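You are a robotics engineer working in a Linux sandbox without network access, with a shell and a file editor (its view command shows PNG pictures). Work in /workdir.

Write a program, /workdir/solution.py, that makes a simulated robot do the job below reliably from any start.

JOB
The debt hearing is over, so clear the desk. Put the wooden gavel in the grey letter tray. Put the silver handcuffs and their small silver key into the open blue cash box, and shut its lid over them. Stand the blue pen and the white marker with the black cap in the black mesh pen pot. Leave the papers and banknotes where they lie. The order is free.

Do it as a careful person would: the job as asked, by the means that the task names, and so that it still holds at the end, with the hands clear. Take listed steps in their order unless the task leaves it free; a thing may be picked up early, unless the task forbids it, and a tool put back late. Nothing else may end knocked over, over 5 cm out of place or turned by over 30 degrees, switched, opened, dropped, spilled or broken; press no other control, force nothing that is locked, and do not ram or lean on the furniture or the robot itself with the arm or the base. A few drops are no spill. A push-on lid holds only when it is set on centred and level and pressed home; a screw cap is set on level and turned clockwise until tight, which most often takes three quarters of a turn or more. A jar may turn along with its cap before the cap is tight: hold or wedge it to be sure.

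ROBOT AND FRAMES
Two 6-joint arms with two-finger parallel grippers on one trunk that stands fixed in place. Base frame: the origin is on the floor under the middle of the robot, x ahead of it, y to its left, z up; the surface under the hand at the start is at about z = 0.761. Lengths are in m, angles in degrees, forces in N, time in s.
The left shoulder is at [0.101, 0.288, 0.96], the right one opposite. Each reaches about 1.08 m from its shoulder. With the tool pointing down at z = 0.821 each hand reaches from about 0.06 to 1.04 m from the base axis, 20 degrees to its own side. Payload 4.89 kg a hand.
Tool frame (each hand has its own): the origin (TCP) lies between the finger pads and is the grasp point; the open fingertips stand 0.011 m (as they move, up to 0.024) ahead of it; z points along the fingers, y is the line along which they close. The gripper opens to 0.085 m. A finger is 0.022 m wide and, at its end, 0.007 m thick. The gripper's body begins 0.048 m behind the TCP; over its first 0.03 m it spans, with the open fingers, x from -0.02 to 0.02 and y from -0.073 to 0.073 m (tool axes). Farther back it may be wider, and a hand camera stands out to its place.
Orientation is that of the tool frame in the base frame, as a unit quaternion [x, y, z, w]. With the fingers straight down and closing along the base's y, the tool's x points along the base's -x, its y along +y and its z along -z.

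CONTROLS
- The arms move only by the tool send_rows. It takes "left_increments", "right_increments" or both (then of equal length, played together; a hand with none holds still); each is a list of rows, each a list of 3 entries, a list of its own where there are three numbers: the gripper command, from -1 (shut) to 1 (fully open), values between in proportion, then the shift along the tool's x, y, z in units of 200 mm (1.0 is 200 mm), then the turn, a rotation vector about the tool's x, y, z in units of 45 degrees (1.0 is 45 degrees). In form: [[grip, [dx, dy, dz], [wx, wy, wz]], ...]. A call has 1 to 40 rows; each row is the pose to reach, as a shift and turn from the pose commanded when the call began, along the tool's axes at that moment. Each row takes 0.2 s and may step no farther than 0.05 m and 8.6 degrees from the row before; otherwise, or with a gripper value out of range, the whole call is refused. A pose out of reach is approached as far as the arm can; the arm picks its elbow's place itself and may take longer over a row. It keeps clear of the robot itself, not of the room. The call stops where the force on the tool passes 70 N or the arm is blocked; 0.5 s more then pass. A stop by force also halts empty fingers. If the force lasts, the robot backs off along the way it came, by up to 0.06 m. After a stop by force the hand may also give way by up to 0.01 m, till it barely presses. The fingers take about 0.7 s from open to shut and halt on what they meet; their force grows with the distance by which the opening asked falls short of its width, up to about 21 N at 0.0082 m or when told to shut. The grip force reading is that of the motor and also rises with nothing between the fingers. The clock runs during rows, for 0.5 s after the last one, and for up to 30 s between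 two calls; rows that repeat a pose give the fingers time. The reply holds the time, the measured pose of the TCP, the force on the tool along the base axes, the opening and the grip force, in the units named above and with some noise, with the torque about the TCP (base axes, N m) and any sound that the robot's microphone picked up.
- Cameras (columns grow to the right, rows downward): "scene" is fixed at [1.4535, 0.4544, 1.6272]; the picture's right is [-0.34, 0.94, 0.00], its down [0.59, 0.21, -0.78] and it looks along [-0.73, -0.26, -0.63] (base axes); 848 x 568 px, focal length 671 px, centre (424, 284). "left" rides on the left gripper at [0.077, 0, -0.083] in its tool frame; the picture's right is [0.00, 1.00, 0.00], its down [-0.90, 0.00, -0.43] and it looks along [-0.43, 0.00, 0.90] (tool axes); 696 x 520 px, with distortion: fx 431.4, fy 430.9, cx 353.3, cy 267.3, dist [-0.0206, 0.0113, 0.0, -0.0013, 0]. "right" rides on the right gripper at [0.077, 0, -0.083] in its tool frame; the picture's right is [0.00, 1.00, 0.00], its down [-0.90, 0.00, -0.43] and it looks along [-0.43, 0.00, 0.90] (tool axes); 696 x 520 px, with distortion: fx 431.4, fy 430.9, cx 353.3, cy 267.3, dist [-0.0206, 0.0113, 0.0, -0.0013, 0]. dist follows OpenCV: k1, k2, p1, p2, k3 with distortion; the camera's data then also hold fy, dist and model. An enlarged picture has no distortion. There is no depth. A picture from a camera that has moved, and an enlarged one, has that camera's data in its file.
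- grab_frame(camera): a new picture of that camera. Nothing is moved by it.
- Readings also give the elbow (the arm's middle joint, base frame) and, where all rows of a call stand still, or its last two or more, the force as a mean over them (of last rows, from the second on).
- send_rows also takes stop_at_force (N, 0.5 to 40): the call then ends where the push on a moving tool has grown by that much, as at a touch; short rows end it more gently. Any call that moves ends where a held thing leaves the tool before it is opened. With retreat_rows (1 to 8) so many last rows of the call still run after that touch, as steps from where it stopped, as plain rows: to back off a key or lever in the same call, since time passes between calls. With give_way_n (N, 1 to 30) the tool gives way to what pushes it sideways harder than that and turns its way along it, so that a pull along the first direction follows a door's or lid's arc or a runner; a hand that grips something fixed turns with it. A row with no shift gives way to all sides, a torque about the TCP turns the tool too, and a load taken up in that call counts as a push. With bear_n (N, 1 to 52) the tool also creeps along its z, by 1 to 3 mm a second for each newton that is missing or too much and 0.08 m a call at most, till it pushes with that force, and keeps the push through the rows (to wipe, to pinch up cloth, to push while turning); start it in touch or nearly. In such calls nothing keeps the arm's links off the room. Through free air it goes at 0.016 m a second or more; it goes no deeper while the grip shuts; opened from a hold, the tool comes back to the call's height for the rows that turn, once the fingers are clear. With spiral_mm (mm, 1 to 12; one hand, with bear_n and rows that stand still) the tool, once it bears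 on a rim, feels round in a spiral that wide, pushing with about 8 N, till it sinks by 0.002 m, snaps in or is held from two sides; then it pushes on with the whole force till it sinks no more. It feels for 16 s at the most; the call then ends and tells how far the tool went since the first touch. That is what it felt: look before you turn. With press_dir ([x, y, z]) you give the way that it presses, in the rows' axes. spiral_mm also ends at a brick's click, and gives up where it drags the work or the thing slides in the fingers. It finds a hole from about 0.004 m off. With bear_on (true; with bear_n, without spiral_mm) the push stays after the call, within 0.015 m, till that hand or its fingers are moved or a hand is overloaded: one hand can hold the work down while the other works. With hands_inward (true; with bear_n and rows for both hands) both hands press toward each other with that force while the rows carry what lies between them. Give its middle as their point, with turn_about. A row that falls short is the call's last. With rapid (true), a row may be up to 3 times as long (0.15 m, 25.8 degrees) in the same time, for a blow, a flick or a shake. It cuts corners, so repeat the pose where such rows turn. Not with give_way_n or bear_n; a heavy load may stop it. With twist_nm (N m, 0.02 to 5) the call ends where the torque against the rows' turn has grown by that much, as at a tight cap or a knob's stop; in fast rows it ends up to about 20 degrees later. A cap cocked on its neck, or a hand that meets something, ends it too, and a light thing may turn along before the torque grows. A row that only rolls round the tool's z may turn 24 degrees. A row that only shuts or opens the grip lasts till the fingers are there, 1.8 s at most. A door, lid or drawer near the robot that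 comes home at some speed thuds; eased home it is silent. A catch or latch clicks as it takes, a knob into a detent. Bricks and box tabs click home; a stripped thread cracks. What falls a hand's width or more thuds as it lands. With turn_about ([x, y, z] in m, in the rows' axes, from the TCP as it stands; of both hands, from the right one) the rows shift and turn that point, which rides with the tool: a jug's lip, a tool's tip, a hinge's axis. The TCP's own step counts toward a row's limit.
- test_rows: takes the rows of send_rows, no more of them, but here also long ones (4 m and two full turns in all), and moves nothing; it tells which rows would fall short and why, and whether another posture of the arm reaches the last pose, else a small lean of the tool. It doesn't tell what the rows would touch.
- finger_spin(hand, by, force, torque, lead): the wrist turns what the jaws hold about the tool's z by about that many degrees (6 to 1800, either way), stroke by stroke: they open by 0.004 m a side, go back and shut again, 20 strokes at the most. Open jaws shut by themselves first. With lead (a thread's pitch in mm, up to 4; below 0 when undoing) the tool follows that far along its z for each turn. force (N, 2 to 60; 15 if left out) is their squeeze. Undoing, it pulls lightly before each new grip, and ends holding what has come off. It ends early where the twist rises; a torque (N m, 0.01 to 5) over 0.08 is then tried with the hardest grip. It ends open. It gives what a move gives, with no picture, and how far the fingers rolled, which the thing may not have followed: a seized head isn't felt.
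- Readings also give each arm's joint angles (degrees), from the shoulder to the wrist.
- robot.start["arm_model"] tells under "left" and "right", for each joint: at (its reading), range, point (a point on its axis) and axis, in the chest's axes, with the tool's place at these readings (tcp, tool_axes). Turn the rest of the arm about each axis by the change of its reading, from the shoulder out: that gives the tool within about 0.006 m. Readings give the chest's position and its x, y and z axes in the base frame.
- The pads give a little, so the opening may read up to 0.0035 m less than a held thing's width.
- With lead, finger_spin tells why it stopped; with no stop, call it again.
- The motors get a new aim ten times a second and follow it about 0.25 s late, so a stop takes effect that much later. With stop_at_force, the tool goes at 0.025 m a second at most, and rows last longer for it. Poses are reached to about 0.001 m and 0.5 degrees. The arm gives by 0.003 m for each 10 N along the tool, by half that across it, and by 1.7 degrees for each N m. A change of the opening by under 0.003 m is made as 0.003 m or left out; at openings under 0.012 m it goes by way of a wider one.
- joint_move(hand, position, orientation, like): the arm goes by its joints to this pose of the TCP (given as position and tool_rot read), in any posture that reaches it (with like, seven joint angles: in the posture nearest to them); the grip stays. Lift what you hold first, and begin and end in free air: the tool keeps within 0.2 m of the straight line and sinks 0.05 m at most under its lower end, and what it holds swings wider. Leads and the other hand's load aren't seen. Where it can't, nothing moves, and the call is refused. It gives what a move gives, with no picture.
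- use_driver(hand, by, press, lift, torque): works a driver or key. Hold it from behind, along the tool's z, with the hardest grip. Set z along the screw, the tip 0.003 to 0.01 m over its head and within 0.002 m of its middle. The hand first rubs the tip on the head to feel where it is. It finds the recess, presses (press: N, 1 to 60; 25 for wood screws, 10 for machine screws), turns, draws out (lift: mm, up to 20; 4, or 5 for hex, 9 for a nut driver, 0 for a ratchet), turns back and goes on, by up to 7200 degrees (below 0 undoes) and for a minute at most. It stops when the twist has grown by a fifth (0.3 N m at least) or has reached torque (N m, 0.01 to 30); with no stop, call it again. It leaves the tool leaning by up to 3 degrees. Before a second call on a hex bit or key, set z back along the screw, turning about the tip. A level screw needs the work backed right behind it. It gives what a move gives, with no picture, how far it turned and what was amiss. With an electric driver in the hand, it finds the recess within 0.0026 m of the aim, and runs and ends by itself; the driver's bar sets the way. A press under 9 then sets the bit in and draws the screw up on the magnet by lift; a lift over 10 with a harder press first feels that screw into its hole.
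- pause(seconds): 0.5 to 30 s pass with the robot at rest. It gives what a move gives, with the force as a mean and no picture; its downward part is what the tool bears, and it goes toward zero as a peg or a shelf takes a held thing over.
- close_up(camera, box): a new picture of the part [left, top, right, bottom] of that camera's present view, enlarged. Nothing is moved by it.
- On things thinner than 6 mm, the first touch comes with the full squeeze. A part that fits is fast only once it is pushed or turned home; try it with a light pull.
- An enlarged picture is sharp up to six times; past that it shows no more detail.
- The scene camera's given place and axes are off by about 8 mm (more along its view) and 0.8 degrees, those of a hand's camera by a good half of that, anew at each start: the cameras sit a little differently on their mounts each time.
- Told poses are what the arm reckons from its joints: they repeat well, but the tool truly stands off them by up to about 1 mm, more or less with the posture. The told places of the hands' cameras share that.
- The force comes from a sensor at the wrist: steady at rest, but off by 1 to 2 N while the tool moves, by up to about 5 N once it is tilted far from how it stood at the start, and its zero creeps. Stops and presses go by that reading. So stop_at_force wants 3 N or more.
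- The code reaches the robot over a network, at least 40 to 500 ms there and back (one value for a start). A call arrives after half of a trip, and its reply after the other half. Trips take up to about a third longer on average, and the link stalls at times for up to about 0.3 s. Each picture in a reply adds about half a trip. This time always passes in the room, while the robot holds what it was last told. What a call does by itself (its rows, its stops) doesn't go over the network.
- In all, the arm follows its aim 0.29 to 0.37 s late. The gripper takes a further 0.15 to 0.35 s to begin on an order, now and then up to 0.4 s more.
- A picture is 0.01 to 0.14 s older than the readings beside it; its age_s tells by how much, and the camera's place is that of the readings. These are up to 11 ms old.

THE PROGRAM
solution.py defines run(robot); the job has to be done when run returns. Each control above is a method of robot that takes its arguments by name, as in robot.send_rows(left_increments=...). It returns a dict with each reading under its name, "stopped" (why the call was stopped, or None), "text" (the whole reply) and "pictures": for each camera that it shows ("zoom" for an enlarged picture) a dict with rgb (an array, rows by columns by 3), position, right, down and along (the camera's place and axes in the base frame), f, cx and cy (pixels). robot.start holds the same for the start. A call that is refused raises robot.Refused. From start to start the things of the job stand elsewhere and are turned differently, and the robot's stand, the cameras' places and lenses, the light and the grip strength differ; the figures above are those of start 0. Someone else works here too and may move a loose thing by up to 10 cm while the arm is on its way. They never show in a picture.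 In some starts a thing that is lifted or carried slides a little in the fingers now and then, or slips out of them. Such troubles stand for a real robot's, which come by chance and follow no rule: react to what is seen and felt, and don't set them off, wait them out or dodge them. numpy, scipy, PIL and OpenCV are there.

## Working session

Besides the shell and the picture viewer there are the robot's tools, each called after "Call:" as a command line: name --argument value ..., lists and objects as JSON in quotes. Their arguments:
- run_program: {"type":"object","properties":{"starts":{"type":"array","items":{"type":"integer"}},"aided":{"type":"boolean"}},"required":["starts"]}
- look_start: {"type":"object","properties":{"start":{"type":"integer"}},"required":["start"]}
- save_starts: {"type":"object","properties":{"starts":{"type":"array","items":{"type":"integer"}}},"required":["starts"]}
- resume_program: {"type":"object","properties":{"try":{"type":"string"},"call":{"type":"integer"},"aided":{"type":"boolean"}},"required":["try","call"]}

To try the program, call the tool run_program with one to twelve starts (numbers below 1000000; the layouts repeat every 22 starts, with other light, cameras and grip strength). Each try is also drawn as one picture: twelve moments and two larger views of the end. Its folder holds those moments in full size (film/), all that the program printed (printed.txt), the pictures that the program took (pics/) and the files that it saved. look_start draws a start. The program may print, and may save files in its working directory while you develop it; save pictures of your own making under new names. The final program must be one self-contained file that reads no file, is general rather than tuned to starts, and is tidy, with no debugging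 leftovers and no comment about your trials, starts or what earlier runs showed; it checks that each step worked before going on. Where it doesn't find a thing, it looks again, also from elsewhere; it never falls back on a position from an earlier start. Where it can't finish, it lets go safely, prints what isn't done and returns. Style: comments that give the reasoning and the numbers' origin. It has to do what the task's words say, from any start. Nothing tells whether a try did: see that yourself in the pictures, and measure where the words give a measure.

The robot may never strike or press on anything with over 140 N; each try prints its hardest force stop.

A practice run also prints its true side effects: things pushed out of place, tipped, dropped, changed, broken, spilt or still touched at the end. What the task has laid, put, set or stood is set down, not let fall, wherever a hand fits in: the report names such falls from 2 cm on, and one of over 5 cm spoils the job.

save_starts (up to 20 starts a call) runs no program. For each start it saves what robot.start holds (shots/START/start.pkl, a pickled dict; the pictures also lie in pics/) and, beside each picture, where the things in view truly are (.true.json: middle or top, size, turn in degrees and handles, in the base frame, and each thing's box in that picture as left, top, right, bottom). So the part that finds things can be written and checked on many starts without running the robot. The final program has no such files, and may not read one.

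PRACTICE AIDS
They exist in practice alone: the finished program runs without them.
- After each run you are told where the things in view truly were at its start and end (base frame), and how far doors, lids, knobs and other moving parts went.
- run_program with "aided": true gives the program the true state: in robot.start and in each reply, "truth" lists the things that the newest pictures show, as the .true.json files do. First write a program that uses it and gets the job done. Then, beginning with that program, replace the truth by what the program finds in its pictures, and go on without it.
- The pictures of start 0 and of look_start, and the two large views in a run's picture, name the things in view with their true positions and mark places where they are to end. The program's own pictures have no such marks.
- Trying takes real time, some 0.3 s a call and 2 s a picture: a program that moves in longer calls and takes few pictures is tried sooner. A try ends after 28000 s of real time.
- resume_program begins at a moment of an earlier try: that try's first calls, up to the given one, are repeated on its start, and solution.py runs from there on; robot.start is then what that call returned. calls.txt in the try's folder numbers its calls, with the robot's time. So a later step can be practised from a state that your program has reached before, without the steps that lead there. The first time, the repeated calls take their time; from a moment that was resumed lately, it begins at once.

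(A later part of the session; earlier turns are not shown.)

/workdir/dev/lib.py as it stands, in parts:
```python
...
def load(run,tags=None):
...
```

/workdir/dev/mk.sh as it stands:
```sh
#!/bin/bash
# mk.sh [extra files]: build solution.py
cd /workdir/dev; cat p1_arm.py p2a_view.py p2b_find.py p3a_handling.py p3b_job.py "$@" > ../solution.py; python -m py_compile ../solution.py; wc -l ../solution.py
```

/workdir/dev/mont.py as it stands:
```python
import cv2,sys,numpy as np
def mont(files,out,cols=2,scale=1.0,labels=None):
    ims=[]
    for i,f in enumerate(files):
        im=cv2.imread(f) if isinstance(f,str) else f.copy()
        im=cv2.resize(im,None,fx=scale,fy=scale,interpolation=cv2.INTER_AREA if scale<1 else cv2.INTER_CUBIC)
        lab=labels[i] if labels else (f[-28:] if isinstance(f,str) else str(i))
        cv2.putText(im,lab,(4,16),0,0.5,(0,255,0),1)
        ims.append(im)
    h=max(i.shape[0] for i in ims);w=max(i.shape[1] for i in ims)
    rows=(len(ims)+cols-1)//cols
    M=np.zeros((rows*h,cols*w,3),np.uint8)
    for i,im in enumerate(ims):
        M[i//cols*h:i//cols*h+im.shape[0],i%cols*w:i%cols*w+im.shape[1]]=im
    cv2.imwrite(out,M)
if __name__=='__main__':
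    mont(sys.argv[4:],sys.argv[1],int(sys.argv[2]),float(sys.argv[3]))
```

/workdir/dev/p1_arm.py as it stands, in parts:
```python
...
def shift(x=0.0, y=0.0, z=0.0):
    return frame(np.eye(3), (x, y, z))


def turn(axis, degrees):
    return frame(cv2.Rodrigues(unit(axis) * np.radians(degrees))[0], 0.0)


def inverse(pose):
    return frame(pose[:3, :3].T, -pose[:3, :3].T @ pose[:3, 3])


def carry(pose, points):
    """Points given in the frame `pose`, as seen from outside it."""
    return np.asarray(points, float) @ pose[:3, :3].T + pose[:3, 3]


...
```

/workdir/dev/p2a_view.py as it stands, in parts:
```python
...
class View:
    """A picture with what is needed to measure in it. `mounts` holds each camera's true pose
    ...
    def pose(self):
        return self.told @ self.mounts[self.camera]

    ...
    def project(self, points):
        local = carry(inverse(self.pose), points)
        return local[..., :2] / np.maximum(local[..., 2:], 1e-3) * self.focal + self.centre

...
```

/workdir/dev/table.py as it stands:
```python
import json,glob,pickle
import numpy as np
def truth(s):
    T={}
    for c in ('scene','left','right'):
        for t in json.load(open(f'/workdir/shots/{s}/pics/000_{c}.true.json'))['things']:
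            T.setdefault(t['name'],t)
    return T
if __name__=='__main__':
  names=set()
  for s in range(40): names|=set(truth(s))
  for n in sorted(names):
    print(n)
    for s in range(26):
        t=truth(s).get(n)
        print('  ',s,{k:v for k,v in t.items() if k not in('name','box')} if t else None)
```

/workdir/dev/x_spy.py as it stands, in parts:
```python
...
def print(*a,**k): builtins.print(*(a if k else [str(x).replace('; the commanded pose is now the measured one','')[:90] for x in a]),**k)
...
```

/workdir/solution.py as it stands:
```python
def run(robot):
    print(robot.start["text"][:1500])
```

Call:
resume_program --try "025_start3025" --call 97

```text
start 3025: the program ran to its end; ended at 205 s after 0 calls; force stops 0; side effects: none; picture: runs/026_start3025/film.png
truly, at the start (base frame, m): gavel middle [0.943, 0.001, 0.775], turned -113.0 degrees; tray top [0.359, -0.492, 0.755], turned 89.0 degrees; handcuffs middle [0.833, 0.082, 0.755], turned -90.0 degrees; cash box middle [0.544, 0.274, 0.777], turned 51.0 degrees; handcuff key middle [0.612, 0.074, 0.753], turned 146.0 degrees; cash box lid middle [0.443, 0.356, 0.885], turned to 105.0 degrees (shut 0.0, open 105.0); pen middle [0.773, -0.275, 0.756], turned -180.0 degrees; pen pot middle [0.462, -0.176, 0.8], turned -87.0 degrees; marker pen middle [0.776, -0.225, 0.76], turned -179.0 degrees; highlighter middle [0.767, 0.33, 0.759], turned -15.0 degrees
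truly, at the end (base frame, m): gavel middle [0.359, -0.492, 0.779], turned -29.0 degrees; tray top [0.359, -0.492, 0.755], turned 89.0 degrees; handcuffs middle [0.833, 0.082, 0.755], turned -90.0 degrees; cash box middle [0.544, 0.274, 0.777], turned 51.0 degrees; handcuff key middle [0.564, 0.256, 0.757], turned -37.0 degrees; cash box lid middle [0.443, 0.356, 0.885], turned to 105.0 degrees (shut 0.0, open 105.0); pen middle [0.773, -0.275, 0.756], turned -180.0 degrees; pen pot middle [0.462, -0.176, 0.8], turned -87.0 degrees; marker pen middle [0.776, -0.225, 0.76], turned -179.0 degrees
truly, parts that move: cash box lid turns from 0 (shut) to 105 (open) degrees: 105 at the start, 105 to 105 on the way, 105 at the end; left cuff bow turns from 0 (shut) to 110 (open) degrees: 0 at the start, 0 to 0 on the way, -0 at the end; chain link turns from 0 (shut) to 100 (open) degrees: 2.7 at the start, 2.7 to 2.7 on the way, 2.7 at the end; chain swivel turns from 0 (shut) to 100 (open) degrees: 2.2 at the start, 2.2 to 2.2 on the way, 2.2 at the end; chain link turns from 0 (shut) to 100 (open) degrees: 1.8 at the start, 1.8 to 1.8 on the way, 1.8 at the end; right cuff bow turns from 0 (shut) to 110 (open) degrees: 0 at the start, 0 to 0 on the way, 0 at the end; right cuff turns from 0 (shut) to 180 (open) degrees: -1 at the start, -1 to -1 on the way, -1 at the end; chain link turns from 0 (shut) to 100 (open) degrees: -2 at the start, -2 to -2 on the way, -2 at the end
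time_s: 205.3
left_position: [0.1753, 0.7944, 1.1958]
left_tool_rot: [-0.593, 0.805, -0.001, 0.0]
left_ft_force: [-0.3, -0.7, 0.3]
left_wrist_torque: [0.1, -0.07, -0.01]
left_gripper_width: 0.0
left_grasp_force: 31.3
left_joint angles: [-92.9, -16.0, 0.0, 95.8, 79.7, 90.0, -20.3]
left_elbow: [0.073, 0.3031, 1.3681]
right_position: [0.1682, -0.7929, 1.1896]
right_tool_rot: [0.596, 0.803, 0.004, 0.001]
right_ft_force: [0.7, -0.3, -0.2]
right_wrist_torque: [0.06, 0.08, -0.03]
right_gripper_width: 0.0179
right_grasp_force: 0.1
right_joint angles: [-94.2, -16.7, 0.0, 97.2, 80.3, 89.7, -21.0]
right_elbow: [0.0761, -0.2991, 1.367]
right joints allow a turn about the tool's z of: [190.0, -150.0]
chest position: [0.0002, 0.0001, 0.96]
chest axes: [[1.0, -0.0001, 0.0], [0.0001, 1.0, 0.0], [0.0, 0.0, 1.0]]
```

```bash
cd /workdir/dev; ./mk.sh; cp ../solution.py old/v3.py; awk 'length>120' ../solution.py | wc -l; cd ..; python -c "import solution"; tail -4 solution.py
```

```text
1829 ../solution.py
0

def run(robot):
    undone = Job(robot).work()
    print("Not done: " + "; ".join(undone) if undone else "The desk is cleared.")
```

Call:
run_program --starts '[4004,4005,4006,4007,4008,4009,4010,4011,4012,4013,4014,4015]'

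```text
start 4004: the program ran to its end; ended at 464 s after 242 calls; force stops 0; side effects: none; picture: runs/027_start4004/film.png
truly, at the start (base frame, m): gavel middle [1.002, 0.091, 0.778], turned -110.0 degrees; tray top [0.517, -0.279, 0.758], turned -65.0 degrees; handcuffs middle [0.886, 0.166, 0.759], turned -87.0 degrees; cash box middle [0.452, 0.425, 0.78], turned 22.0 degrees; handcuff key middle [0.383, 0.26, 0.756], turned 111.0 degrees; cash box lid middle [0.404, 0.545, 0.888], turned to 105.0 degrees (shut 0.0, open 105.0); pen middle [0.803, -0.243, 0.759], turned -2.0 degrees; pen pot middle [0.647, -0.028, 0.803], turned -139.0 degrees; marker pen middle [0.803, -0.182, 0.763], turned 13.0 degrees; highlighter middle [0.806, 0.409, 0.762], turned -12.0 degrees
truly, at the end (base frame, m): gavel middle [0.513, -0.278, 0.782], turned 178.0 degrees; tray top [0.517, -0.279, 0.758], turned -65.0 degrees; cash box middle [0.452, 0.425, 0.78], turned 22.0 degrees; cash box lid middle [0.453, 0.423, 0.83], turned to -0.0 degrees (shut 0.0, open 105.0); pen middle [0.642, -0.023, 0.826], turned 139.0 degrees; pen pot middle [0.643, -0.025, 0.803], turned -138.0 degrees; marker pen middle [0.631, -0.014, 0.824], turned 150.0 degrees
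truly, parts that move: cash box lid turns from 0 (shut) to 105 (open) degrees: 105 at the start, -0 to 105 on the way, -0 at the end; chain link turns from 0 (shut) to 100 (open) degrees: 2.7 at the start, 2.7 to 2.7 on the way, 2.7 at the end; chain link turns from 0 (shut) to 100 (open) degrees: -2 at the start, -2 to -2 on the way, -2 at the end; chain swivel turns from 0 (shut) to 180 (open) degrees: -5.5 at the start, -101.2 to -5.5 on the way, -100.6 at the end; chain link turns from 0 (shut) to 100 (open) degrees: 1.8 at the start, 1.8 to 1.9 on the way, 1.9 at the end; right cuff turns from 0 (shut) to 180 (open) degrees: -1 at the start, -1 to 177.8 on the way, 177.8 at the end; left cuff bow turns from 0 (shut) to 110 (open) degrees: 0 at the start, 0 to 0 on the way, 0 at the end; chain swivel turns from 0 (shut) to 100 (open) degrees: 2.2 at the start, 2.2 to 2.2 on the way, 2.2 at the end
The desk is cleared.

start 4005: the program ran to its end; ended at 666 s after 348 calls; force stops 0; side effects: none; picture: runs/027_start4005/film.png
truly, at the start (base frame, m): gavel middle [0.993, 0.017, 0.778], turned -111.0 degrees; tray top [0.523, -0.51, 0.758], turned -111.0 degrees; handcuffs middle [0.879, 0.094, 0.758], turned -88.0 degrees; cash box middle [0.508, 0.51, 0.78], turned -86.0 degrees; handcuff key middle [0.575, 0.015, 0.755], turned -61.0 degrees; cash box lid middle [0.637, 0.52, 0.888], turned to 105.0 degrees (shut 0.0, open 105.0); pen middle [0.776, -0.243, 0.759], turned -69.0 degrees; pen pot middle [0.512, -0.09, 0.803], turned 104.0 degrees; marker pen middle [0.909, -0.201, 0.763], turned 0.0 degrees
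truly, at the end (base frame, m): gavel middle [0.52, -0.508, 0.781], turned -50.0 degrees; tray top [0.523, -0.51, 0.758], turned -111.0 degrees; cash box middle [0.508, 0.51, 0.78], turned -86.0 degrees; cash box lid middle [0.505, 0.51, 0.83], turned to -0.0 degrees (shut 0.0, open 105.0); pen middle [0.524, -0.087, 0.818], turned 81.0 degrees; pen pot middle [0.512, -0.09, 0.803], turned 104.0 degrees; marker pen middle [0.501, -0.1, 0.822], turned 46.0 degrees
truly, parts that move: cash box lid turns from 0 (shut) to 105 (open) degrees: 105 at the start, -0 to 105 on the way, -0 at the end; chain swivel turns from 0 (shut) to 180 (open) degrees: -5.5 at the start, -122.1 to -5.5 on the way, -122.1 at the end; chain link turns from 0 (shut) to 100 (open) degrees: 2.7 at the start, 2.7 to 2.7 on the way, 2.7 at the end; chain link turns from 0 (shut) to 100 (open) degrees: -2 at the start, -2 to -2 on the way, -2 at the end; left cuff bow turns from 0 (shut) to 110 (open) degrees: 0 at the start, 0 to 0 on the way, -0 at the end; chain link turns from 0 (shut) to 100 (open) degrees: 1.8 at the start, 1.8 to 1.9 on the way, 1.9 at the end; right cuff turns from 0 (shut) to 180 (open) degrees: -1 at the start, -1 to 4 on the way, 4 at the end; right cuff bow turns from 0 (shut) to 110 (open) degrees: 0 at the start, 0 to 0 on the way, -0 at the end
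marker: stopped in row 5 (right hand): the held thing left the tool; the commanded pose is now the measured one
marker: stopped in row 7 (right hand): the held thing left the tool; the commanded pose is now the measured one
marker: stopped in row 5 (right hand): the held thing left the tool; the commanded pose is now the measured one
The desk is cleared.

start 4006: the program ran to its end; ended at 506 s after 239 calls; force stops 0; side effects: none; picture: runs/027_start4006/film.png
truly, at the start (base frame, m): gavel middle [0.958, 0.049, 0.78], turned -115.0 degrees; tray top [0.355, -0.27, 0.759], turned -172.0 degrees; handcuffs middle [0.849, 0.133, 0.76], turned -92.0 degrees; cash box middle [0.571, 0.358, 0.782], turned 82.0 degrees; handcuff key middle [0.353, 0.239, 0.757], turned 92.0 degrees; cash box lid middle [0.443, 0.376, 0.89], turned to 105.0 degrees (shut 0.0, open 105.0); pen middle [0.727, -0.254, 0.76], turned 171.0 degrees; pen pot middle [0.336, -0.021, 0.804], turned 0.0 degrees; marker pen middle [0.76, -0.174, 0.765], turned -170.0 degrees; highlighter middle [0.79, 0.383, 0.764], turned -17.0 degrees
truly, at the end (base frame, m): gavel middle [0.353, -0.272, 0.783], turned -110.0 degrees; tray top [0.355, -0.27, 0.76], turned -172.0 degrees; cash box middle [0.572, 0.358, 0.782], turned 82.0 degrees; cash box lid middle [0.574, 0.357, 0.832], turned to -0.0 degrees (shut 0.0, open 105.0); pen middle [0.346, -0.027, 0.82], turned -60.0 degrees; pen pot middle [0.337, -0.025, 0.804], turned -2.0 degrees; marker pen middle [0.339, -0.042, 0.826], turned -70.0 degrees
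truly, parts that move: cash box lid turns from 0 (shut) to 105 (open) degrees: 105 at the start, -0 to 105 on the way, -0 at the end; chain swivel turns from 0 (shut) to 180 (open) degrees: -5.5 at the start, -5.5 to -5.5 on the way, -5.5 at the end; chain link turns from 0 (shut) to 100 (open) degrees: 2.7 at the start, 2.7 to 2.7 on the way, 2.7 at the end; chain link turns from 0 (shut) to 100 (open) degrees: -2 at the start, -2 to -2 on the way, -2 at the end; chain link turns from 0 (shut) to 100 (open) degrees: 1.8 at the start, 1.8 to 1.8 on the way, 1.8 at the end; left cuff bow turns from 0 (shut) to 110 (open) degrees: 0 at the start, 0 to 0 on the way, 0 at the end; chain swivel turns from 0 (shut) to 100 (open) degrees: 2.2 at the start, 2.2 to 2.2 on the way, 2.2 at the end; right cuff turns from 0 (shut) to 180 (open) degrees: -1 at the start, -7.5 to 111.4 on the way, 45.1 at the end
The desk is cleared.

start 4007: the program ran to its end; ended at 446 s after 236 calls; force stops 0; side effects: none; picture: runs/027_start4007/film.png
truly, at the start (base frame, m): gavel middle [0.973, -0.026, 0.793], turned -107.0 degrees; tray top [0.517, -0.478, 0.773], turned -173.0 degrees; handcuffs middle [0.854, 0.042, 0.773], turned -84.0 degrees; cash box middle [0.429, 0.237, 0.795], turned -48.0 degrees; handcuff key middle [0.341, -0.079, 0.77], turned 83.0 degrees; cash box lid middle [0.525, 0.325, 0.903], turned to 105.0 degrees (shut 0.0, open 105.0); pen middle [0.847, -0.357, 0.774], turned -145.0 degrees; pen pot middle [0.343, -0.179, 0.818], turned 119.0 degrees; marker pen middle [0.808, -0.282, 0.778], turned -172.0 degrees; highlighter middle [0.761, 0.281, 0.777], turned -9.0 degrees; banknote middle [0.845, 0.117, 0.77], its own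 corners [[0.816, 0.197, 0.769], [0.808, 0.041, 0.77], [0.874, 0.037, 0.771], [0.882, 0.193, 0.771]], 100% lying open
truly, at the end (base frame, m): gavel middle [0.519, -0.474, 0.796], turned 68.0 degrees; tray top [0.517, -0.478, 0.773], turned -173.0 degrees; cash box middle [0.429, 0.237, 0.795], turned -48.0 degrees; cash box lid middle [0.427, 0.236, 0.845], turned to -0.0 degrees (shut 0.0, open 105.0); pen middle [0.346, -0.189, 0.832], turned -103.0 degrees; pen pot middle [0.341, -0.182, 0.818], turned 119.0 degrees; marker pen middle [0.331, -0.197, 0.839], turned -124.0 degrees
truly, parts that move: cash box lid turns from 0 (shut) to 105 (open) degrees: 105 at the start, -0 to 105 on the way, -0 at the end; left cuff bow turns from 0 (shut) to 110 (open) degrees: 0 at the start, 0 to 0 on the way, -0 at the end; left release lever slides from 0 (shut) to 3 (open) mm: -0 at the start, -0 to -0 on the way, -0 at the end; right cuff turns from 0 (shut) to 180 (open) degrees: -1 at the start, -1 to 75.3 on the way, 19.8 at the end; right cuff bow turns from 0 (shut) to 110 (open) degrees: 0 at the start, 0 to 0 on the way, -0 at the end; chain swivel turns from 0 (shut) to 100 (open) degrees: 2.2 at the start, -48.9 to 2.2 on the way, -47.9 at the end; chain link turns from 0 (shut) to 100 (open) degrees: 1.8 at the start, 1.8 to 1.8 on the way, 1.8 at the end; chain link turns from 0 (shut) to 100 (open) degrees: -2 at the start, -2 to -2 on the way, -2 at the end
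The desk is cleared.

start 4008: the program ran to its end; ended at 581 s after 294 calls; force stops 0; side effects: none; picture: runs/027_start4008/film.png
truly, at the start (base frame, m): gavel middle [0.934, -0.02, 0.788], turned -116.0 degrees; tray top [0.361, -0.342, 0.768], turned -25.0 degrees; handcuffs middle [0.827, 0.066, 0.768], turned -93.0 degrees; cash box middle [0.497, 0.507, 0.79], turned -80.0 degrees; handcuff key middle [0.503, 0.083, 0.765], turned -157.0 degrees; cash box lid middle [0.625, 0.53, 0.898], turned to 105.0 degrees (shut 0.0, open 105.0); pen middle [0.695, -0.228, 0.769], turned -4.0 degrees; pen pot middle [0.476, -0.07, 0.813], turned -31.0 degrees; marker pen middle [0.636, -0.343, 0.773], turned -94.0 degrees
truly, at the end (base frame, m): gavel middle [0.359, -0.341, 0.792], turned -144.0 degrees; tray top [0.361, -0.342, 0.768], turned -25.0 degrees; cash box middle [0.497, 0.507, 0.79], turned -80.0 degrees; cash box lid middle [0.495, 0.507, 0.84], turned to -0.0 degrees (shut 0.0, open 105.0); pen middle [0.466, -0.067, 0.827], turned 47.0 degrees; pen pot middle [0.476, -0.07, 0.813], turned -30.0 degrees; marker pen middle [0.475, -0.087, 0.833], turned 97.0 degrees
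truly, parts that move: cash box lid turns from 0 (shut) to 105 (open) degrees: 105 at the start, -0 to 105 on the way, -0 at the end; left cuff bow turns from 0 (shut) to 110 (open) degrees: 0 at the start, 0 to 0 on the way, 0 at the end; chain swivel turns from 0 (shut) to 180 (open) degrees: -5.5 at the start, -112.4 to -5.5 on the way, -112.4 at the end; chain link turns from 0 (shut) to 100 (open) degrees: 2.7 at the start, 2.7 to 2.7 on the way, 2.7 at the end; left release lever slides from 0 (shut) to 3 (open) mm: -0 at the start, -0 to -0 on the way, -0 at the end; chain swivel turns from 0 (shut) to 100 (open) degrees: 2.2 at the start, -33.3 to 2.2 on the way, -33.3 at the end; chain link turns from 0 (shut) to 100 (open) degrees: 1.8 at the start, 1.8 to 1.8 on the way, 1.8 at the end; right cuff bow turns from 0 (shut) to 110 (open) degrees: 0 at the start, 0 to 0 on the way, -0 at the end
pen: stopped in row 9 (right hand): the held thing left the tool; the commanded pose is now the measured one
pen: stopped in row 5 (right hand): the held thing left the tool; the commanded pose is now the measured one
The desk is cleared.

start 4009: the program ran to its end; ended at 869 s after 462 calls; force stops 0; side effects: none; picture: runs/027_start4009/film.png
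truly, at the start (base frame, m): gavel middle [0.956, 0.015, 0.776], turned -108.0 degrees; tray top [0.485, -0.366, 0.756], turned -33.0 degrees; handcuffs middle [0.839, 0.086, 0.757], turned -85.0 degrees; cash box middle [0.542, 0.39, 0.778], turned 98.0 degrees; handcuff key middle [0.356, 0.054, 0.754], turned 100.0 degrees; cash box lid middle [0.413, 0.372, 0.886], turned to 105.0 degrees (shut 0.0, open 105.0); pen middle [0.796, -0.322, 0.757], turned -23.0 degrees; pen pot middle [0.464, 0.169, 0.801], turned 16.0 degrees; marker pen middle [0.748, -0.22, 0.761], turned -22.0 degrees
truly, at the end (base frame, m): gavel middle [0.482, -0.365, 0.78], turned -152.0 degrees; tray top [0.485, -0.366, 0.756], turned -33.0 degrees; cash box middle [0.542, 0.39, 0.778], turned 98.0 degrees; handcuff key middle [0.584, 0.314, 0.758], turned -165.0 degrees; cash box lid middle [0.544, 0.39, 0.828], turned to -0.0 degrees (shut 0.0, open 105.0); pen middle [0.471, 0.17, 0.815], turned -1.0 degrees; pen pot middle [0.465, 0.166, 0.801], turned 16.0 degrees; marker pen middle [0.473, 0.15, 0.822], turned 90.0 degrees
truly, parts that move: cash box lid turns from 0 (shut) to 105 (open) degrees: 105 at the start, -0 to 105 on the way, -0 at the end; chain swivel turns from 0 (shut) to 180 (open) degrees: -5.5 at the start, -170.2 to -5.5 on the way, -170.2 at the end; left cuff bow turns from 0 (shut) to 110 (open) degrees: 0 at the start, 0 to 0 on the way, -0 at the end; chain link turns from 0 (shut) to 100 (open) degrees: 2.7 at the start, 1.9 to 2.7 on the way, 2.7 at the end; left release lever slides from 0 (shut) to 3 (open) mm: -0 at the start, -0 to -0 on the way, -0 at the end; chain link turns from 0 (shut) to 100 (open) degrees: 1.8 at the start, 1.8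 to 1.9 on the way, 1.9 at the end; chain link turns from 0 (shut) to 100 (open) degrees: -2 at the start, -2 to -2 on the way, -2 at the end; right cuff bow turns from 0 (shut) to 110 (open) degrees: 0 at the start, 0 to 0 on the way, 0 at the end
key: stopped in row 4 (right hand): the held thing left the tool; the commanded pose is now the measured one
pen: things are no longer where they were seen
The desk is cleared.

start 4010: the program ran to its end; ended at 607 s after 278 calls; force stops 0; side effects: none; picture: runs/027_start4010/film.png
truly, at the start (base frame, m): gavel middle [0.948, 0.048, 0.78], turned -112.0 degrees; tray top [0.502, -0.27, 0.76], turned 7.0 degrees; handcuffs middle [0.835, 0.126, 0.761], turned -89.0 degrees; cash box middle [0.374, 0.5, 0.782], turned -108.0 degrees; handcuff key middle [0.381, 0.123, 0.758], turned 89.0 degrees; cash box lid middle [0.498, 0.46, 0.89], turned to 105.0 degrees (shut 0.0, open 105.0); pen middle [0.766, -0.277, 0.761], turned -27.0 degrees; pen pot middle [0.532, 0.257, 0.805], turned 128.0 degrees; marker pen middle [0.881, -0.165, 0.765], turned 11.0 degrees
truly, at the end (base frame, m): gavel middle [0.501, -0.269, 0.784], turned -111.0 degrees; cash box middle [0.374, 0.5, 0.782], turned -108.0 degrees; cash box lid middle [0.372, 0.501, 0.832], turned to -0.0 degrees (shut 0.0, open 105.0); pen middle [0.542, 0.25, 0.819], turned -13.0 degrees; pen pot middle [0.536, 0.257, 0.805], turned 127.0 degrees; marker pen middle [0.555, 0.262, 0.827], turned 179.0 degrees
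truly, parts that move: cash box lid turns from 0 (shut) to 105 (open) degrees: 105 at the start, -0 to 105 on the way, -0 at the end; chain swivel turns from 0 (shut) to 180 (open) degrees: -5.5 at the start, -128.6 to -5.5 on the way, -128.6 at the end; chain link turns from 0 (shut) to 100 (open) degrees: 2.7 at the start, 2.7 to 2.7 on the way, 2.7 at the end; chain link turns from 0 (shut) to 100 (open) degrees: -2 at the start, -2 to -2 on the way, -2 at the end; left cuff bow turns from 0 (shut) to 110 (open) degrees: 0 at the start, 0 to 0 on the way, 0 at the end; chain link turns from 0 (shut) to 100 (open) degrees: 1.8 at the start, 1.8 to 1.8 on the way, 1.8 at the end; right cuff turns from 0 (shut) to 180 (open) degrees: -1 at the start, -1 to 116.4 on the way, -1 at the end; chain swivel turns from 0 (shut) to 180 (open) degrees: -5.5 at the start, -5.5 to -5.5 on the way, -5.5 at the end
pen: stopped in row 5 (right hand): the held thing left the tool; the commanded pose is now the measured one
The desk is cleared.

start 4011: the program ran to its end; ended at 559 s after 266 calls; force stops 0; side effects: none; picture: runs/027_start4011/film.png
truly, at the start (base frame, m): gavel middle [0.98, -0.083, 0.782], turned -118.0 degrees; tray top [0.547, -0.488, 0.762], turned 172.0 degrees; handcuffs middle [0.876, 0.006, 0.763], turned -95.0 degrees; cash box middle [0.555, 0.35, 0.785], turned 85.0 degrees; cash box lid middle [0.426, 0.361, 0.892], turned to 105.0 degrees (shut 0.0, open 105.0); pen middle [0.766, -0.389, 0.763], turned -33.0 degrees; pen pot middle [0.478, -0.012, 0.807], turned 160.0 degrees; marker pen middle [0.778, -0.289, 0.767], turned 154.0 degrees
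truly, at the end (base frame, m): gavel middle [0.552, -0.486, 0.786], turned 55.0 degrees; tray top [0.547, -0.488, 0.762], turned 172.0 degrees; cash box middle [0.555, 0.35, 0.785], turned 85.0 degrees; cash box lid middle [0.558, 0.35, 0.835], turned to -0.0 degrees (shut 0.0, open 105.0); pen middle [0.483, -0.009, 0.822], turned 8.0 degrees; pen pot middle [0.478, -0.016, 0.807], turned 160.0 degrees; marker pen middle [0.484, -0.033, 0.828], turned -105.0 degrees
truly, parts that move: cash box lid turns from 0 (shut) to 105 (open) degrees: 105 at the start, -0 to 105 on the way, -0 at the end; left release lever slides from 0 (shut) to 3 (open) mm: -0 at the start, -0 to -0 on the way, -0 at the end; chain link turns from 0 (shut) to 100 (open) degrees: 1.8 at the start, 1.8 to 1.8 on the way, 1.8 at the end; chain swivel turns from 0 (shut) to 100 (open) degrees: 2.2 at the start, -15.8 to 2.2 on the way, -15.8 at the end; chain link turns from 0 (shut) to 100 (open) degrees: -2 at the start, -2 to -2 on the way, -2 at the end; right cuff turns from 0 (shut) to 180 (open) degrees: -1 at the start, -1 to 11 on the way, 10.9 at the end; right cuff bow turns from 0 (shut) to 110 (open) degrees: 0 at the start, 0 to 0 on the way, 0 at the end; right release lever slides from 0 (shut) to 3 (open) mm: -0 at the start, -0 to -0 on the way, -0 at the end
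marker: things are no longer where they were seen
The desk is cleared.

start 4012: the program ran to its end; ended at 530 s after 258 calls; force stops 0; side effects: none; picture: runs/027_start4012/film.png
truly, at the start (base frame, m): gavel middle [0.989, -0.19, 0.784], turned -117.0 degrees; tray top [0.435, -0.401, 0.764], turned 30.0 degrees; handcuffs middle [0.885, -0.101, 0.765], turned -95.0 degrees; cash box middle [0.639, 0.16, 0.786], turned 75.0 degrees; handcuff key middle [0.667, -0.129, 0.762], turned 137.0 degrees; cash box lid middle [0.513, 0.194, 0.894], turned to 105.0 degrees (shut 0.0, open 105.0); pen middle [0.84, -0.523, 0.765], turned -3.0 degrees; pen pot middle [0.434, -0.08, 0.809], turned 36.0 degrees; marker pen middle [0.755, -0.434, 0.769], turned 5.0 degrees; letter tray middle [0.435, -0.401, 0.792], turned 30.0 degrees
truly, at the end (base frame, m): gavel middle [0.432, -0.395, 0.788], turned 91.0 degrees; tray top [0.435, -0.401, 0.764], turned 30.0 degrees; cash box middle [0.639, 0.16, 0.786], turned 75.0 degrees; cash box lid middle [0.641, 0.16, 0.836], turned to -0.0 degrees (shut 0.0, open 105.0); pen middle [0.428, -0.087, 0.823], turned 73.0 degrees; pen pot middle [0.435, -0.084, 0.809], turned 33.0 degrees; marker pen middle [0.439, -0.098, 0.829], turned -102.0 degrees
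truly, parts that move: cash box lid turns from 0 (shut) to 105 (open) degrees: 105 at the start, -0 to 105 on the way, -0 at the end; chain link turns from 0 (shut) to 100 (open) degrees: 2.7 at the start, 2.7 to 2.7 on the way, 2.7 at the end; chain swivel turns from 0 (shut) to 180 (open) degrees: -5.5 at the start, -5.5 to -5.5 on the way, -5.5 at the end; chain link turns from 0 (shut) to 100 (open) degrees: -2 at the start, -2 to -2 on the way, -2 at the end; chain link turns from 0 (shut) to 100 (open) degrees: 1.8 at the start, 1.8 to 1.9 on the way, 1.9 at the end; right release lever slides from 0 (shut) to 3 (open) mm: -0 at the start, -0 to -0 on the way, -0 at the end; chain swivel turns from 0 (shut) to 100 (open) degrees: 2.2 at the start, 2.2 to 2.2 on the way, 2.2 at the end; left cuff bow turns from 0 (shut) to 110 (open) degrees: 0 at the start, 0 to 0 on the way, 0 at the end
The desk is cleared.

start 4013: the program ran to its end; ended at 502 s after 234 calls; force stops 0; side effects: none; picture: runs/027_start4013/film.png
truly, at the start (base frame, m): gavel middle [0.945, -0.164, 0.785], turned -116.0 degrees; tray top [0.373, -0.51, 0.765], turned 9.0 degrees; handcuffs middle [0.84, -0.077, 0.765], turned -94.0 degrees; cash box middle [0.478, 0.042, 0.787], turned -128.0 degrees; handcuff key middle [0.279, 0.007, 0.762], turned -162.0 degrees; cash box lid middle [0.581, -0.037, 0.895], turned to 105.0 degrees (shut 0.0, open 105.0); pen middle [0.737, -0.474, 0.766], turned -32.0 degrees; pen pot middle [0.487, -0.221, 0.81], turned 7.0 degrees; marker pen middle [0.716, -0.412, 0.77], turned 6.0 degrees
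truly, at the end (base frame, m): gavel middle [0.376, -0.51, 0.788], turned 73.0 degrees; tray top [0.373, -0.51, 0.765], turned 9.0 degrees; cash box middle [0.478, 0.042, 0.787], turned -128.0 degrees; cash box lid middle [0.476, 0.044, 0.837], turned to -0.0 degrees (shut 0.0, open 105.0); pen middle [0.484, -0.226, 0.832], turned 62.0 degrees; pen pot middle [0.485, -0.225, 0.81], turned 8.0 degrees; marker pen middle [0.477, -0.239, 0.83], turned -112.0 degrees
truly, parts that move: cash box lid turns from 0 (shut) to 105 (open) degrees: 105 at the start, -0 to 105 on the way, -0 at the end; chain link turns from 0 (shut) to 100 (open) degrees: 2.7 at the start, -2.1 to 2.8 on the way, -2.1 at the end; chain swivel turns from 0 (shut) to 180 (open) degrees: -5.5 at the start, -5.5 to -5.5 on the way, -5.5 at the end; chain link turns from 0 (shut) to 100 (open) degrees: -2 at the start, -2 to -2 on the way, -2 at the end; chain link turns from 0 (shut) to 100 (open) degrees: 1.8 at the start, 1.8 to 1.9 on the way, 1.9 at the end; right release lever slides from 0 (shut) to 3 (open) mm: -0 at the start, -0 to -0 on the way, -0 at the end; chain swivel turns from 0 (shut) to 100 (open) degrees: 2.2 at the start, 2.2 to 2.2 on the way, 2.2 at the end; right cuff turns from 0 (shut) to 180 (open) degrees: -1 at the start, -112.1 to 1.5 on the way, 1.2 at the end
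The desk is cleared.

start 4014: the program ran to its end; ended at 485 s after 249 calls; force stops 0; side effects: none; picture: runs/027_start4014/film.png
truly, at the start (base frame, m): gavel middle [0.931, -0.057, 0.788], turned -117.0 degrees; tray top [0.426, -0.524, 0.768], turned 105.0 degrees; handcuffs middle [0.826, 0.031, 0.768], turned -94.0 degrees; cash box middle [0.513, 0.44, 0.79], turned -121.0 degrees; handcuff key middle [0.35, -0.096, 0.766], turned -152.0 degrees; cash box lid middle [0.625, 0.374, 0.898], turned to 105.0 degrees (shut 0.0, open 105.0); pen middle [0.723, -0.366, 0.769], turned -32.0 degrees; pen pot middle [0.431, 0.001, 0.813], turned 38.0 degrees; marker pen middle [0.725, -0.274, 0.773], turned -168.0 degrees
truly, at the end (base frame, m): gavel middle [0.433, -0.52, 0.792], turned 42.0 degrees; tray top [0.426, -0.524, 0.768], turned 105.0 degrees; cash box middle [0.513, 0.44, 0.79], turned -121.0 degrees; cash box lid middle [0.511, 0.441, 0.84], turned to -0.0 degrees (shut 0.0, open 105.0); pen middle [0.438, 0.0, 0.835], turned 2.0 degrees; pen pot middle [0.434, 0.0, 0.813], turned 38.0 degrees; marker pen middle [0.452, 0.001, 0.834], turned 177.0 degrees
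truly, parts that move: cash box lid turns from 0 (shut) to 105 (open) degrees: 105 at the start, -0 to 105 on the way, -0 at the end; left release lever slides from 0 (shut) to 3 (open) mm: -0 at the start, -0 to -0 on the way, -0 at the end; chain swivel turns from 0 (shut) to 100 (open) degrees: 2.2 at the start, -27.7 to 2.2 on the way, -27.7 at the end; chain link turns from 0 (shut) to 100 (open) degrees: 1.8 at the start, -53.2 to 1.8 on the way, -53.2 at the end; right cuff turns from 0 (shut) to 180 (open) degrees: -1 at the start, -1 to 15.6 on the way, 15.5 at the end; right cuff bow turns from 0 (shut) to 110 (open) degrees: 0 at the start, 0 to 0 on the way, 0 at the end; left cuff bow turns from 0 (shut) to 110 (open) degrees: 0 at the start, 0 to 0 on the way, -0 at the end; chain link turns from 0 (shut) to 100 (open) degrees: 1.8 at the start, 1.8 to 1.8 on the way, 1.8 at the end
The desk is cleared.

start 4015: the program ran to its end; ended at 529 s after 255 calls; force stops 0; side effects: none; picture: runs/027_start4015/film.png
truly, at the start (base frame, m): gavel middle [0.943, 0.001, 0.791], turned -113.0 degrees; tray top [0.359, -0.492, 0.771], turned 89.0 degrees; handcuffs middle [0.833, 0.082, 0.771], turned -90.0 degrees; cash box middle [0.544, 0.274, 0.793], turned 51.0 degrees; handcuff key middle [0.612, 0.074, 0.769], turned 146.0 degrees; cash box lid middle [0.443, 0.356, 0.901], turned to 105.0 degrees (shut 0.0, open 105.0); pen middle [0.773, -0.275, 0.772], turned -180.0 degrees; pen pot middle [0.462, -0.176, 0.816], turned -87.0 degrees; marker pen middle [0.776, -0.225, 0.776], turned -179.0 degrees
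truly, at the end (base frame, m): gavel middle [0.36, -0.492, 0.795], turned -29.0 degrees; tray top [0.359, -0.492, 0.771], turned 89.0 degrees; cash box middle [0.544, 0.274, 0.793], turned 51.0 degrees; cash box lid middle [0.546, 0.272, 0.843], turned to -0.0 degrees (shut 0.0, open 105.0); pen middle [0.453, -0.176, 0.829], turned -157.0 degrees; pen pot middle [0.461, -0.178, 0.816], turned -86.0 degrees; marker pen middle [0.448, -0.191, 0.838], turned -137.0 degrees
truly, parts that move: cash box lid turns from 0 (shut) to 105 (open) degrees: 105 at the start, -0 to 105 on the way, -0 at the end; left release lever slides from 0 (shut) to 3 (open) mm: -0 at the start, -0 to -0 on the way, -0 at the end; chain swivel turns from 0 (shut) to 180 (open) degrees: -5.5 at the start, -194.4 to -5.5 on the way, -194.4 at the end; left cuff bow turns from 0 (shut) to 110 (open) degrees: 0 at the start, 0 to 0 on the way, -0 at the end; chain link turns from 0 (shut) to 100 (open) degrees: 2.7 at the start, -36.2 to 27.6 on the way, 27.6 at the end; chain link turns from 0 (shut) to 100 (open) degrees: 1.8 at the start, 1.8 to 1.8 on the way, 1.8 at the end; right cuff bow turns from 0 (shut) to 110 (open) degrees: 0 at the start, -0.1 to 0 on the way, -0 at the end; right cuff turns from 0 (shut) to 180 (open) degrees: -1 at the start, -4.1 to 23.2 on the way, 23.2 at the end
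The desk is cleared.
```

```bash
cd /workdir/dev; cmp ../solution.py old/v3.py; cat > t_check3.py <<'E'
"""t_check3.py RUNGLOB: per try, the box after the key went in and the best-lit open box after the cuffs -> m1.png"""
from lib import *
import json
from table import truth
ims,labs=[],[]
for d in sorted(glob.glob('/workdir/runs/'+sys.argv[1])):
    s=int(d.split('start')[1]); T=truth(s%22); t=T['cash box']; B=shift(*t['centre'][:2],t['centre'][2]-.026)@turn(Z,t['yaw']); H=np.array(T['handcuffs']['centre'])
    key,full,stage=[],[],0
    for f in sorted(glob.glob(d+'/pics/*.json'))[13:]:
        cam=f[:-5].split('_')[-1]
        if cam=='scene':
            if full: break
            continue
        p=json.load(open(f)); p['rgb']=cv2.imread(f[:-4]+'png')[...,::-1].copy()
        v=View(cam,p,{cam:np.eye(4)},0); dd=(v.pose@turn(X,10))[:3,2]; aim=v.pose[:3,3]+dd*(B[2,3]-v.pose[2,3])/dd[2]
        if key and np.linalg.norm(aim-H)<.1: stage=1
        if (np.abs(carry(inverse(B),aim))[:2]>BOX_HALF).any(): continue
        x,y=np.meshgrid(np.arange(-.15,.15,.001),np.arange(.105,-.105,-.001))
        px=v.project(carry(B,np.dstack([x,y,0*x+.006]))).astype(np.float32)
        im=cv2.remap(v.rgb,px[...,0],px[...,1],cv2.INTER_CUBIC); im=(255*(im/255)**.55).astype(np.uint8)
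        (full if stage else key).append((im[...,::-1],'%d %s'%(s,os.path.basename(f)[:5])))
    for im,l in (key[-1],max(full,key=lambda a:np.percentile(a[0][40:170,40:260,0],25))): ims.append(im); labs.append(l)
mont(ims,'/workdir/dev/m1.png',4,1,labs)
E
python t_check3.py '027_*'
```

```text
(no output)
```

View /workdir/dev/m1.png

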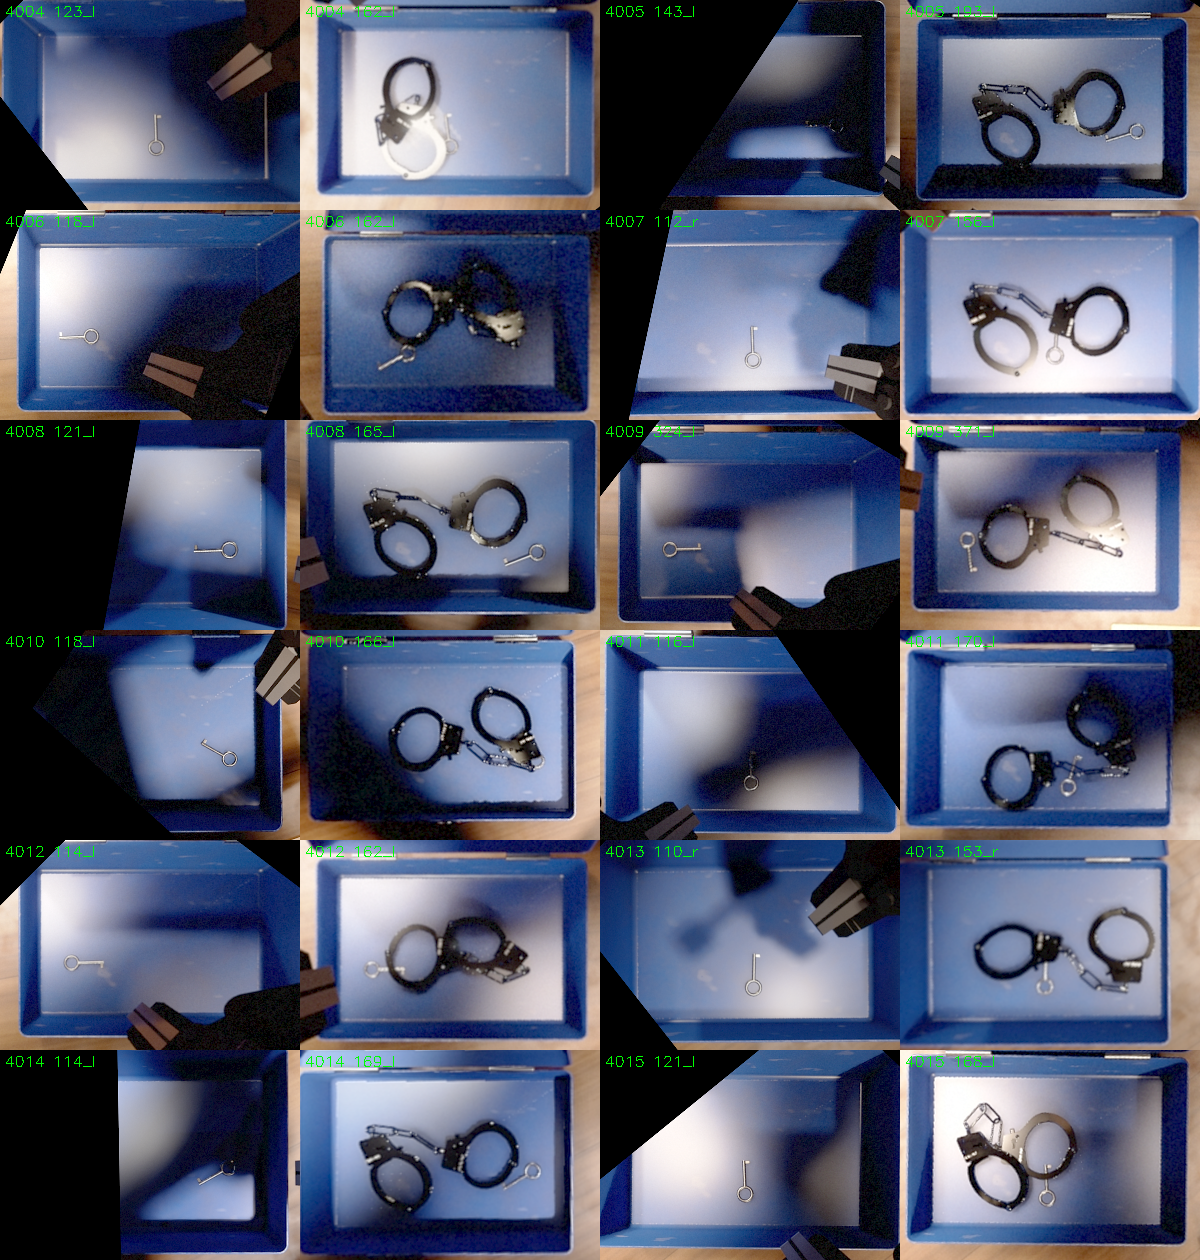

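```bash
cd /workdir; sed -n 1,32p solution.py; grep -nEi '\btrial|\btruth|earlier|\bruns?\b|open\(|pickle|imwrite|debug|TODO|layout|start [0-9]|print\(' solution.py | cut -c1-150; python - <<'E'
import ast,re,collections
src=open('/workdir/solution.py').read(); t=ast.parse(src); words=collections.Counter(re.findall(r'\w+',src))
names=[n.name for n in ast.walk(t) if isinstance(n,(ast.FunctionDef,ast.ClassDef))]+[n.id for n in ast.walk(t) if isinstance(n,ast.Name) and isinstance(n.ctx,ast.Store)]+[a.asname or a.name for n in ast.walk(t) if isinstance(n,(ast.Import,ast.ImportFrom)) for a in n.names]
print('unused:',sorted({n for n in names if words[n]<2}))
E
```

```text
"""Clear the desk: gavel into the letter tray, key and handcuffs into the cash box, lid shut,
marker and pen into the pen pot.

The hands first survey the desk, which also calibrates their cameras and measures its height.
Then each thing goes through one loop: look for it closely, stop if it is in its container,
else choose hand, grip and resting place together, take it, carry it low and lower it until
it is felt to rest. A thing that slips or is moved is simply found again in the next round.
One arm works at a time while the other is parked.
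"""

import collections
import contextlib
import itertools

import cv2
import numpy as np
from scipy import ndimage, optimize
from scipy.spatial.distance import cdist
from scipy.spatial.transform import Rotation

X, Y, Z = np.eye(3)
SIDE = {"left": 1, "right": -1}
OTHER = {"left": "right", "right": "left"}
DESK_LOW, DESK_HIGH = (0.17, -0.95), (1.2, 0.85)  # corners of the part of the desk within reach


class Setback(Exception):
    """A step did not work out; the message says what was seen or felt."""


class NoWay(Setback):
    """No clear way was found for the arm, so it has not moved."""
399:    """A raster over the desk: columns run along x, rows along y."""
562:# ("an edge runs here", "this spot is blue"). The views are laid onto the plane of
1804:                print(f"{subject}: {setback}")
1827:def run(robot):
1829:    print("Not done: " + "; ".join(undone) if undone else "The desk is cleared.")
unused: []
```

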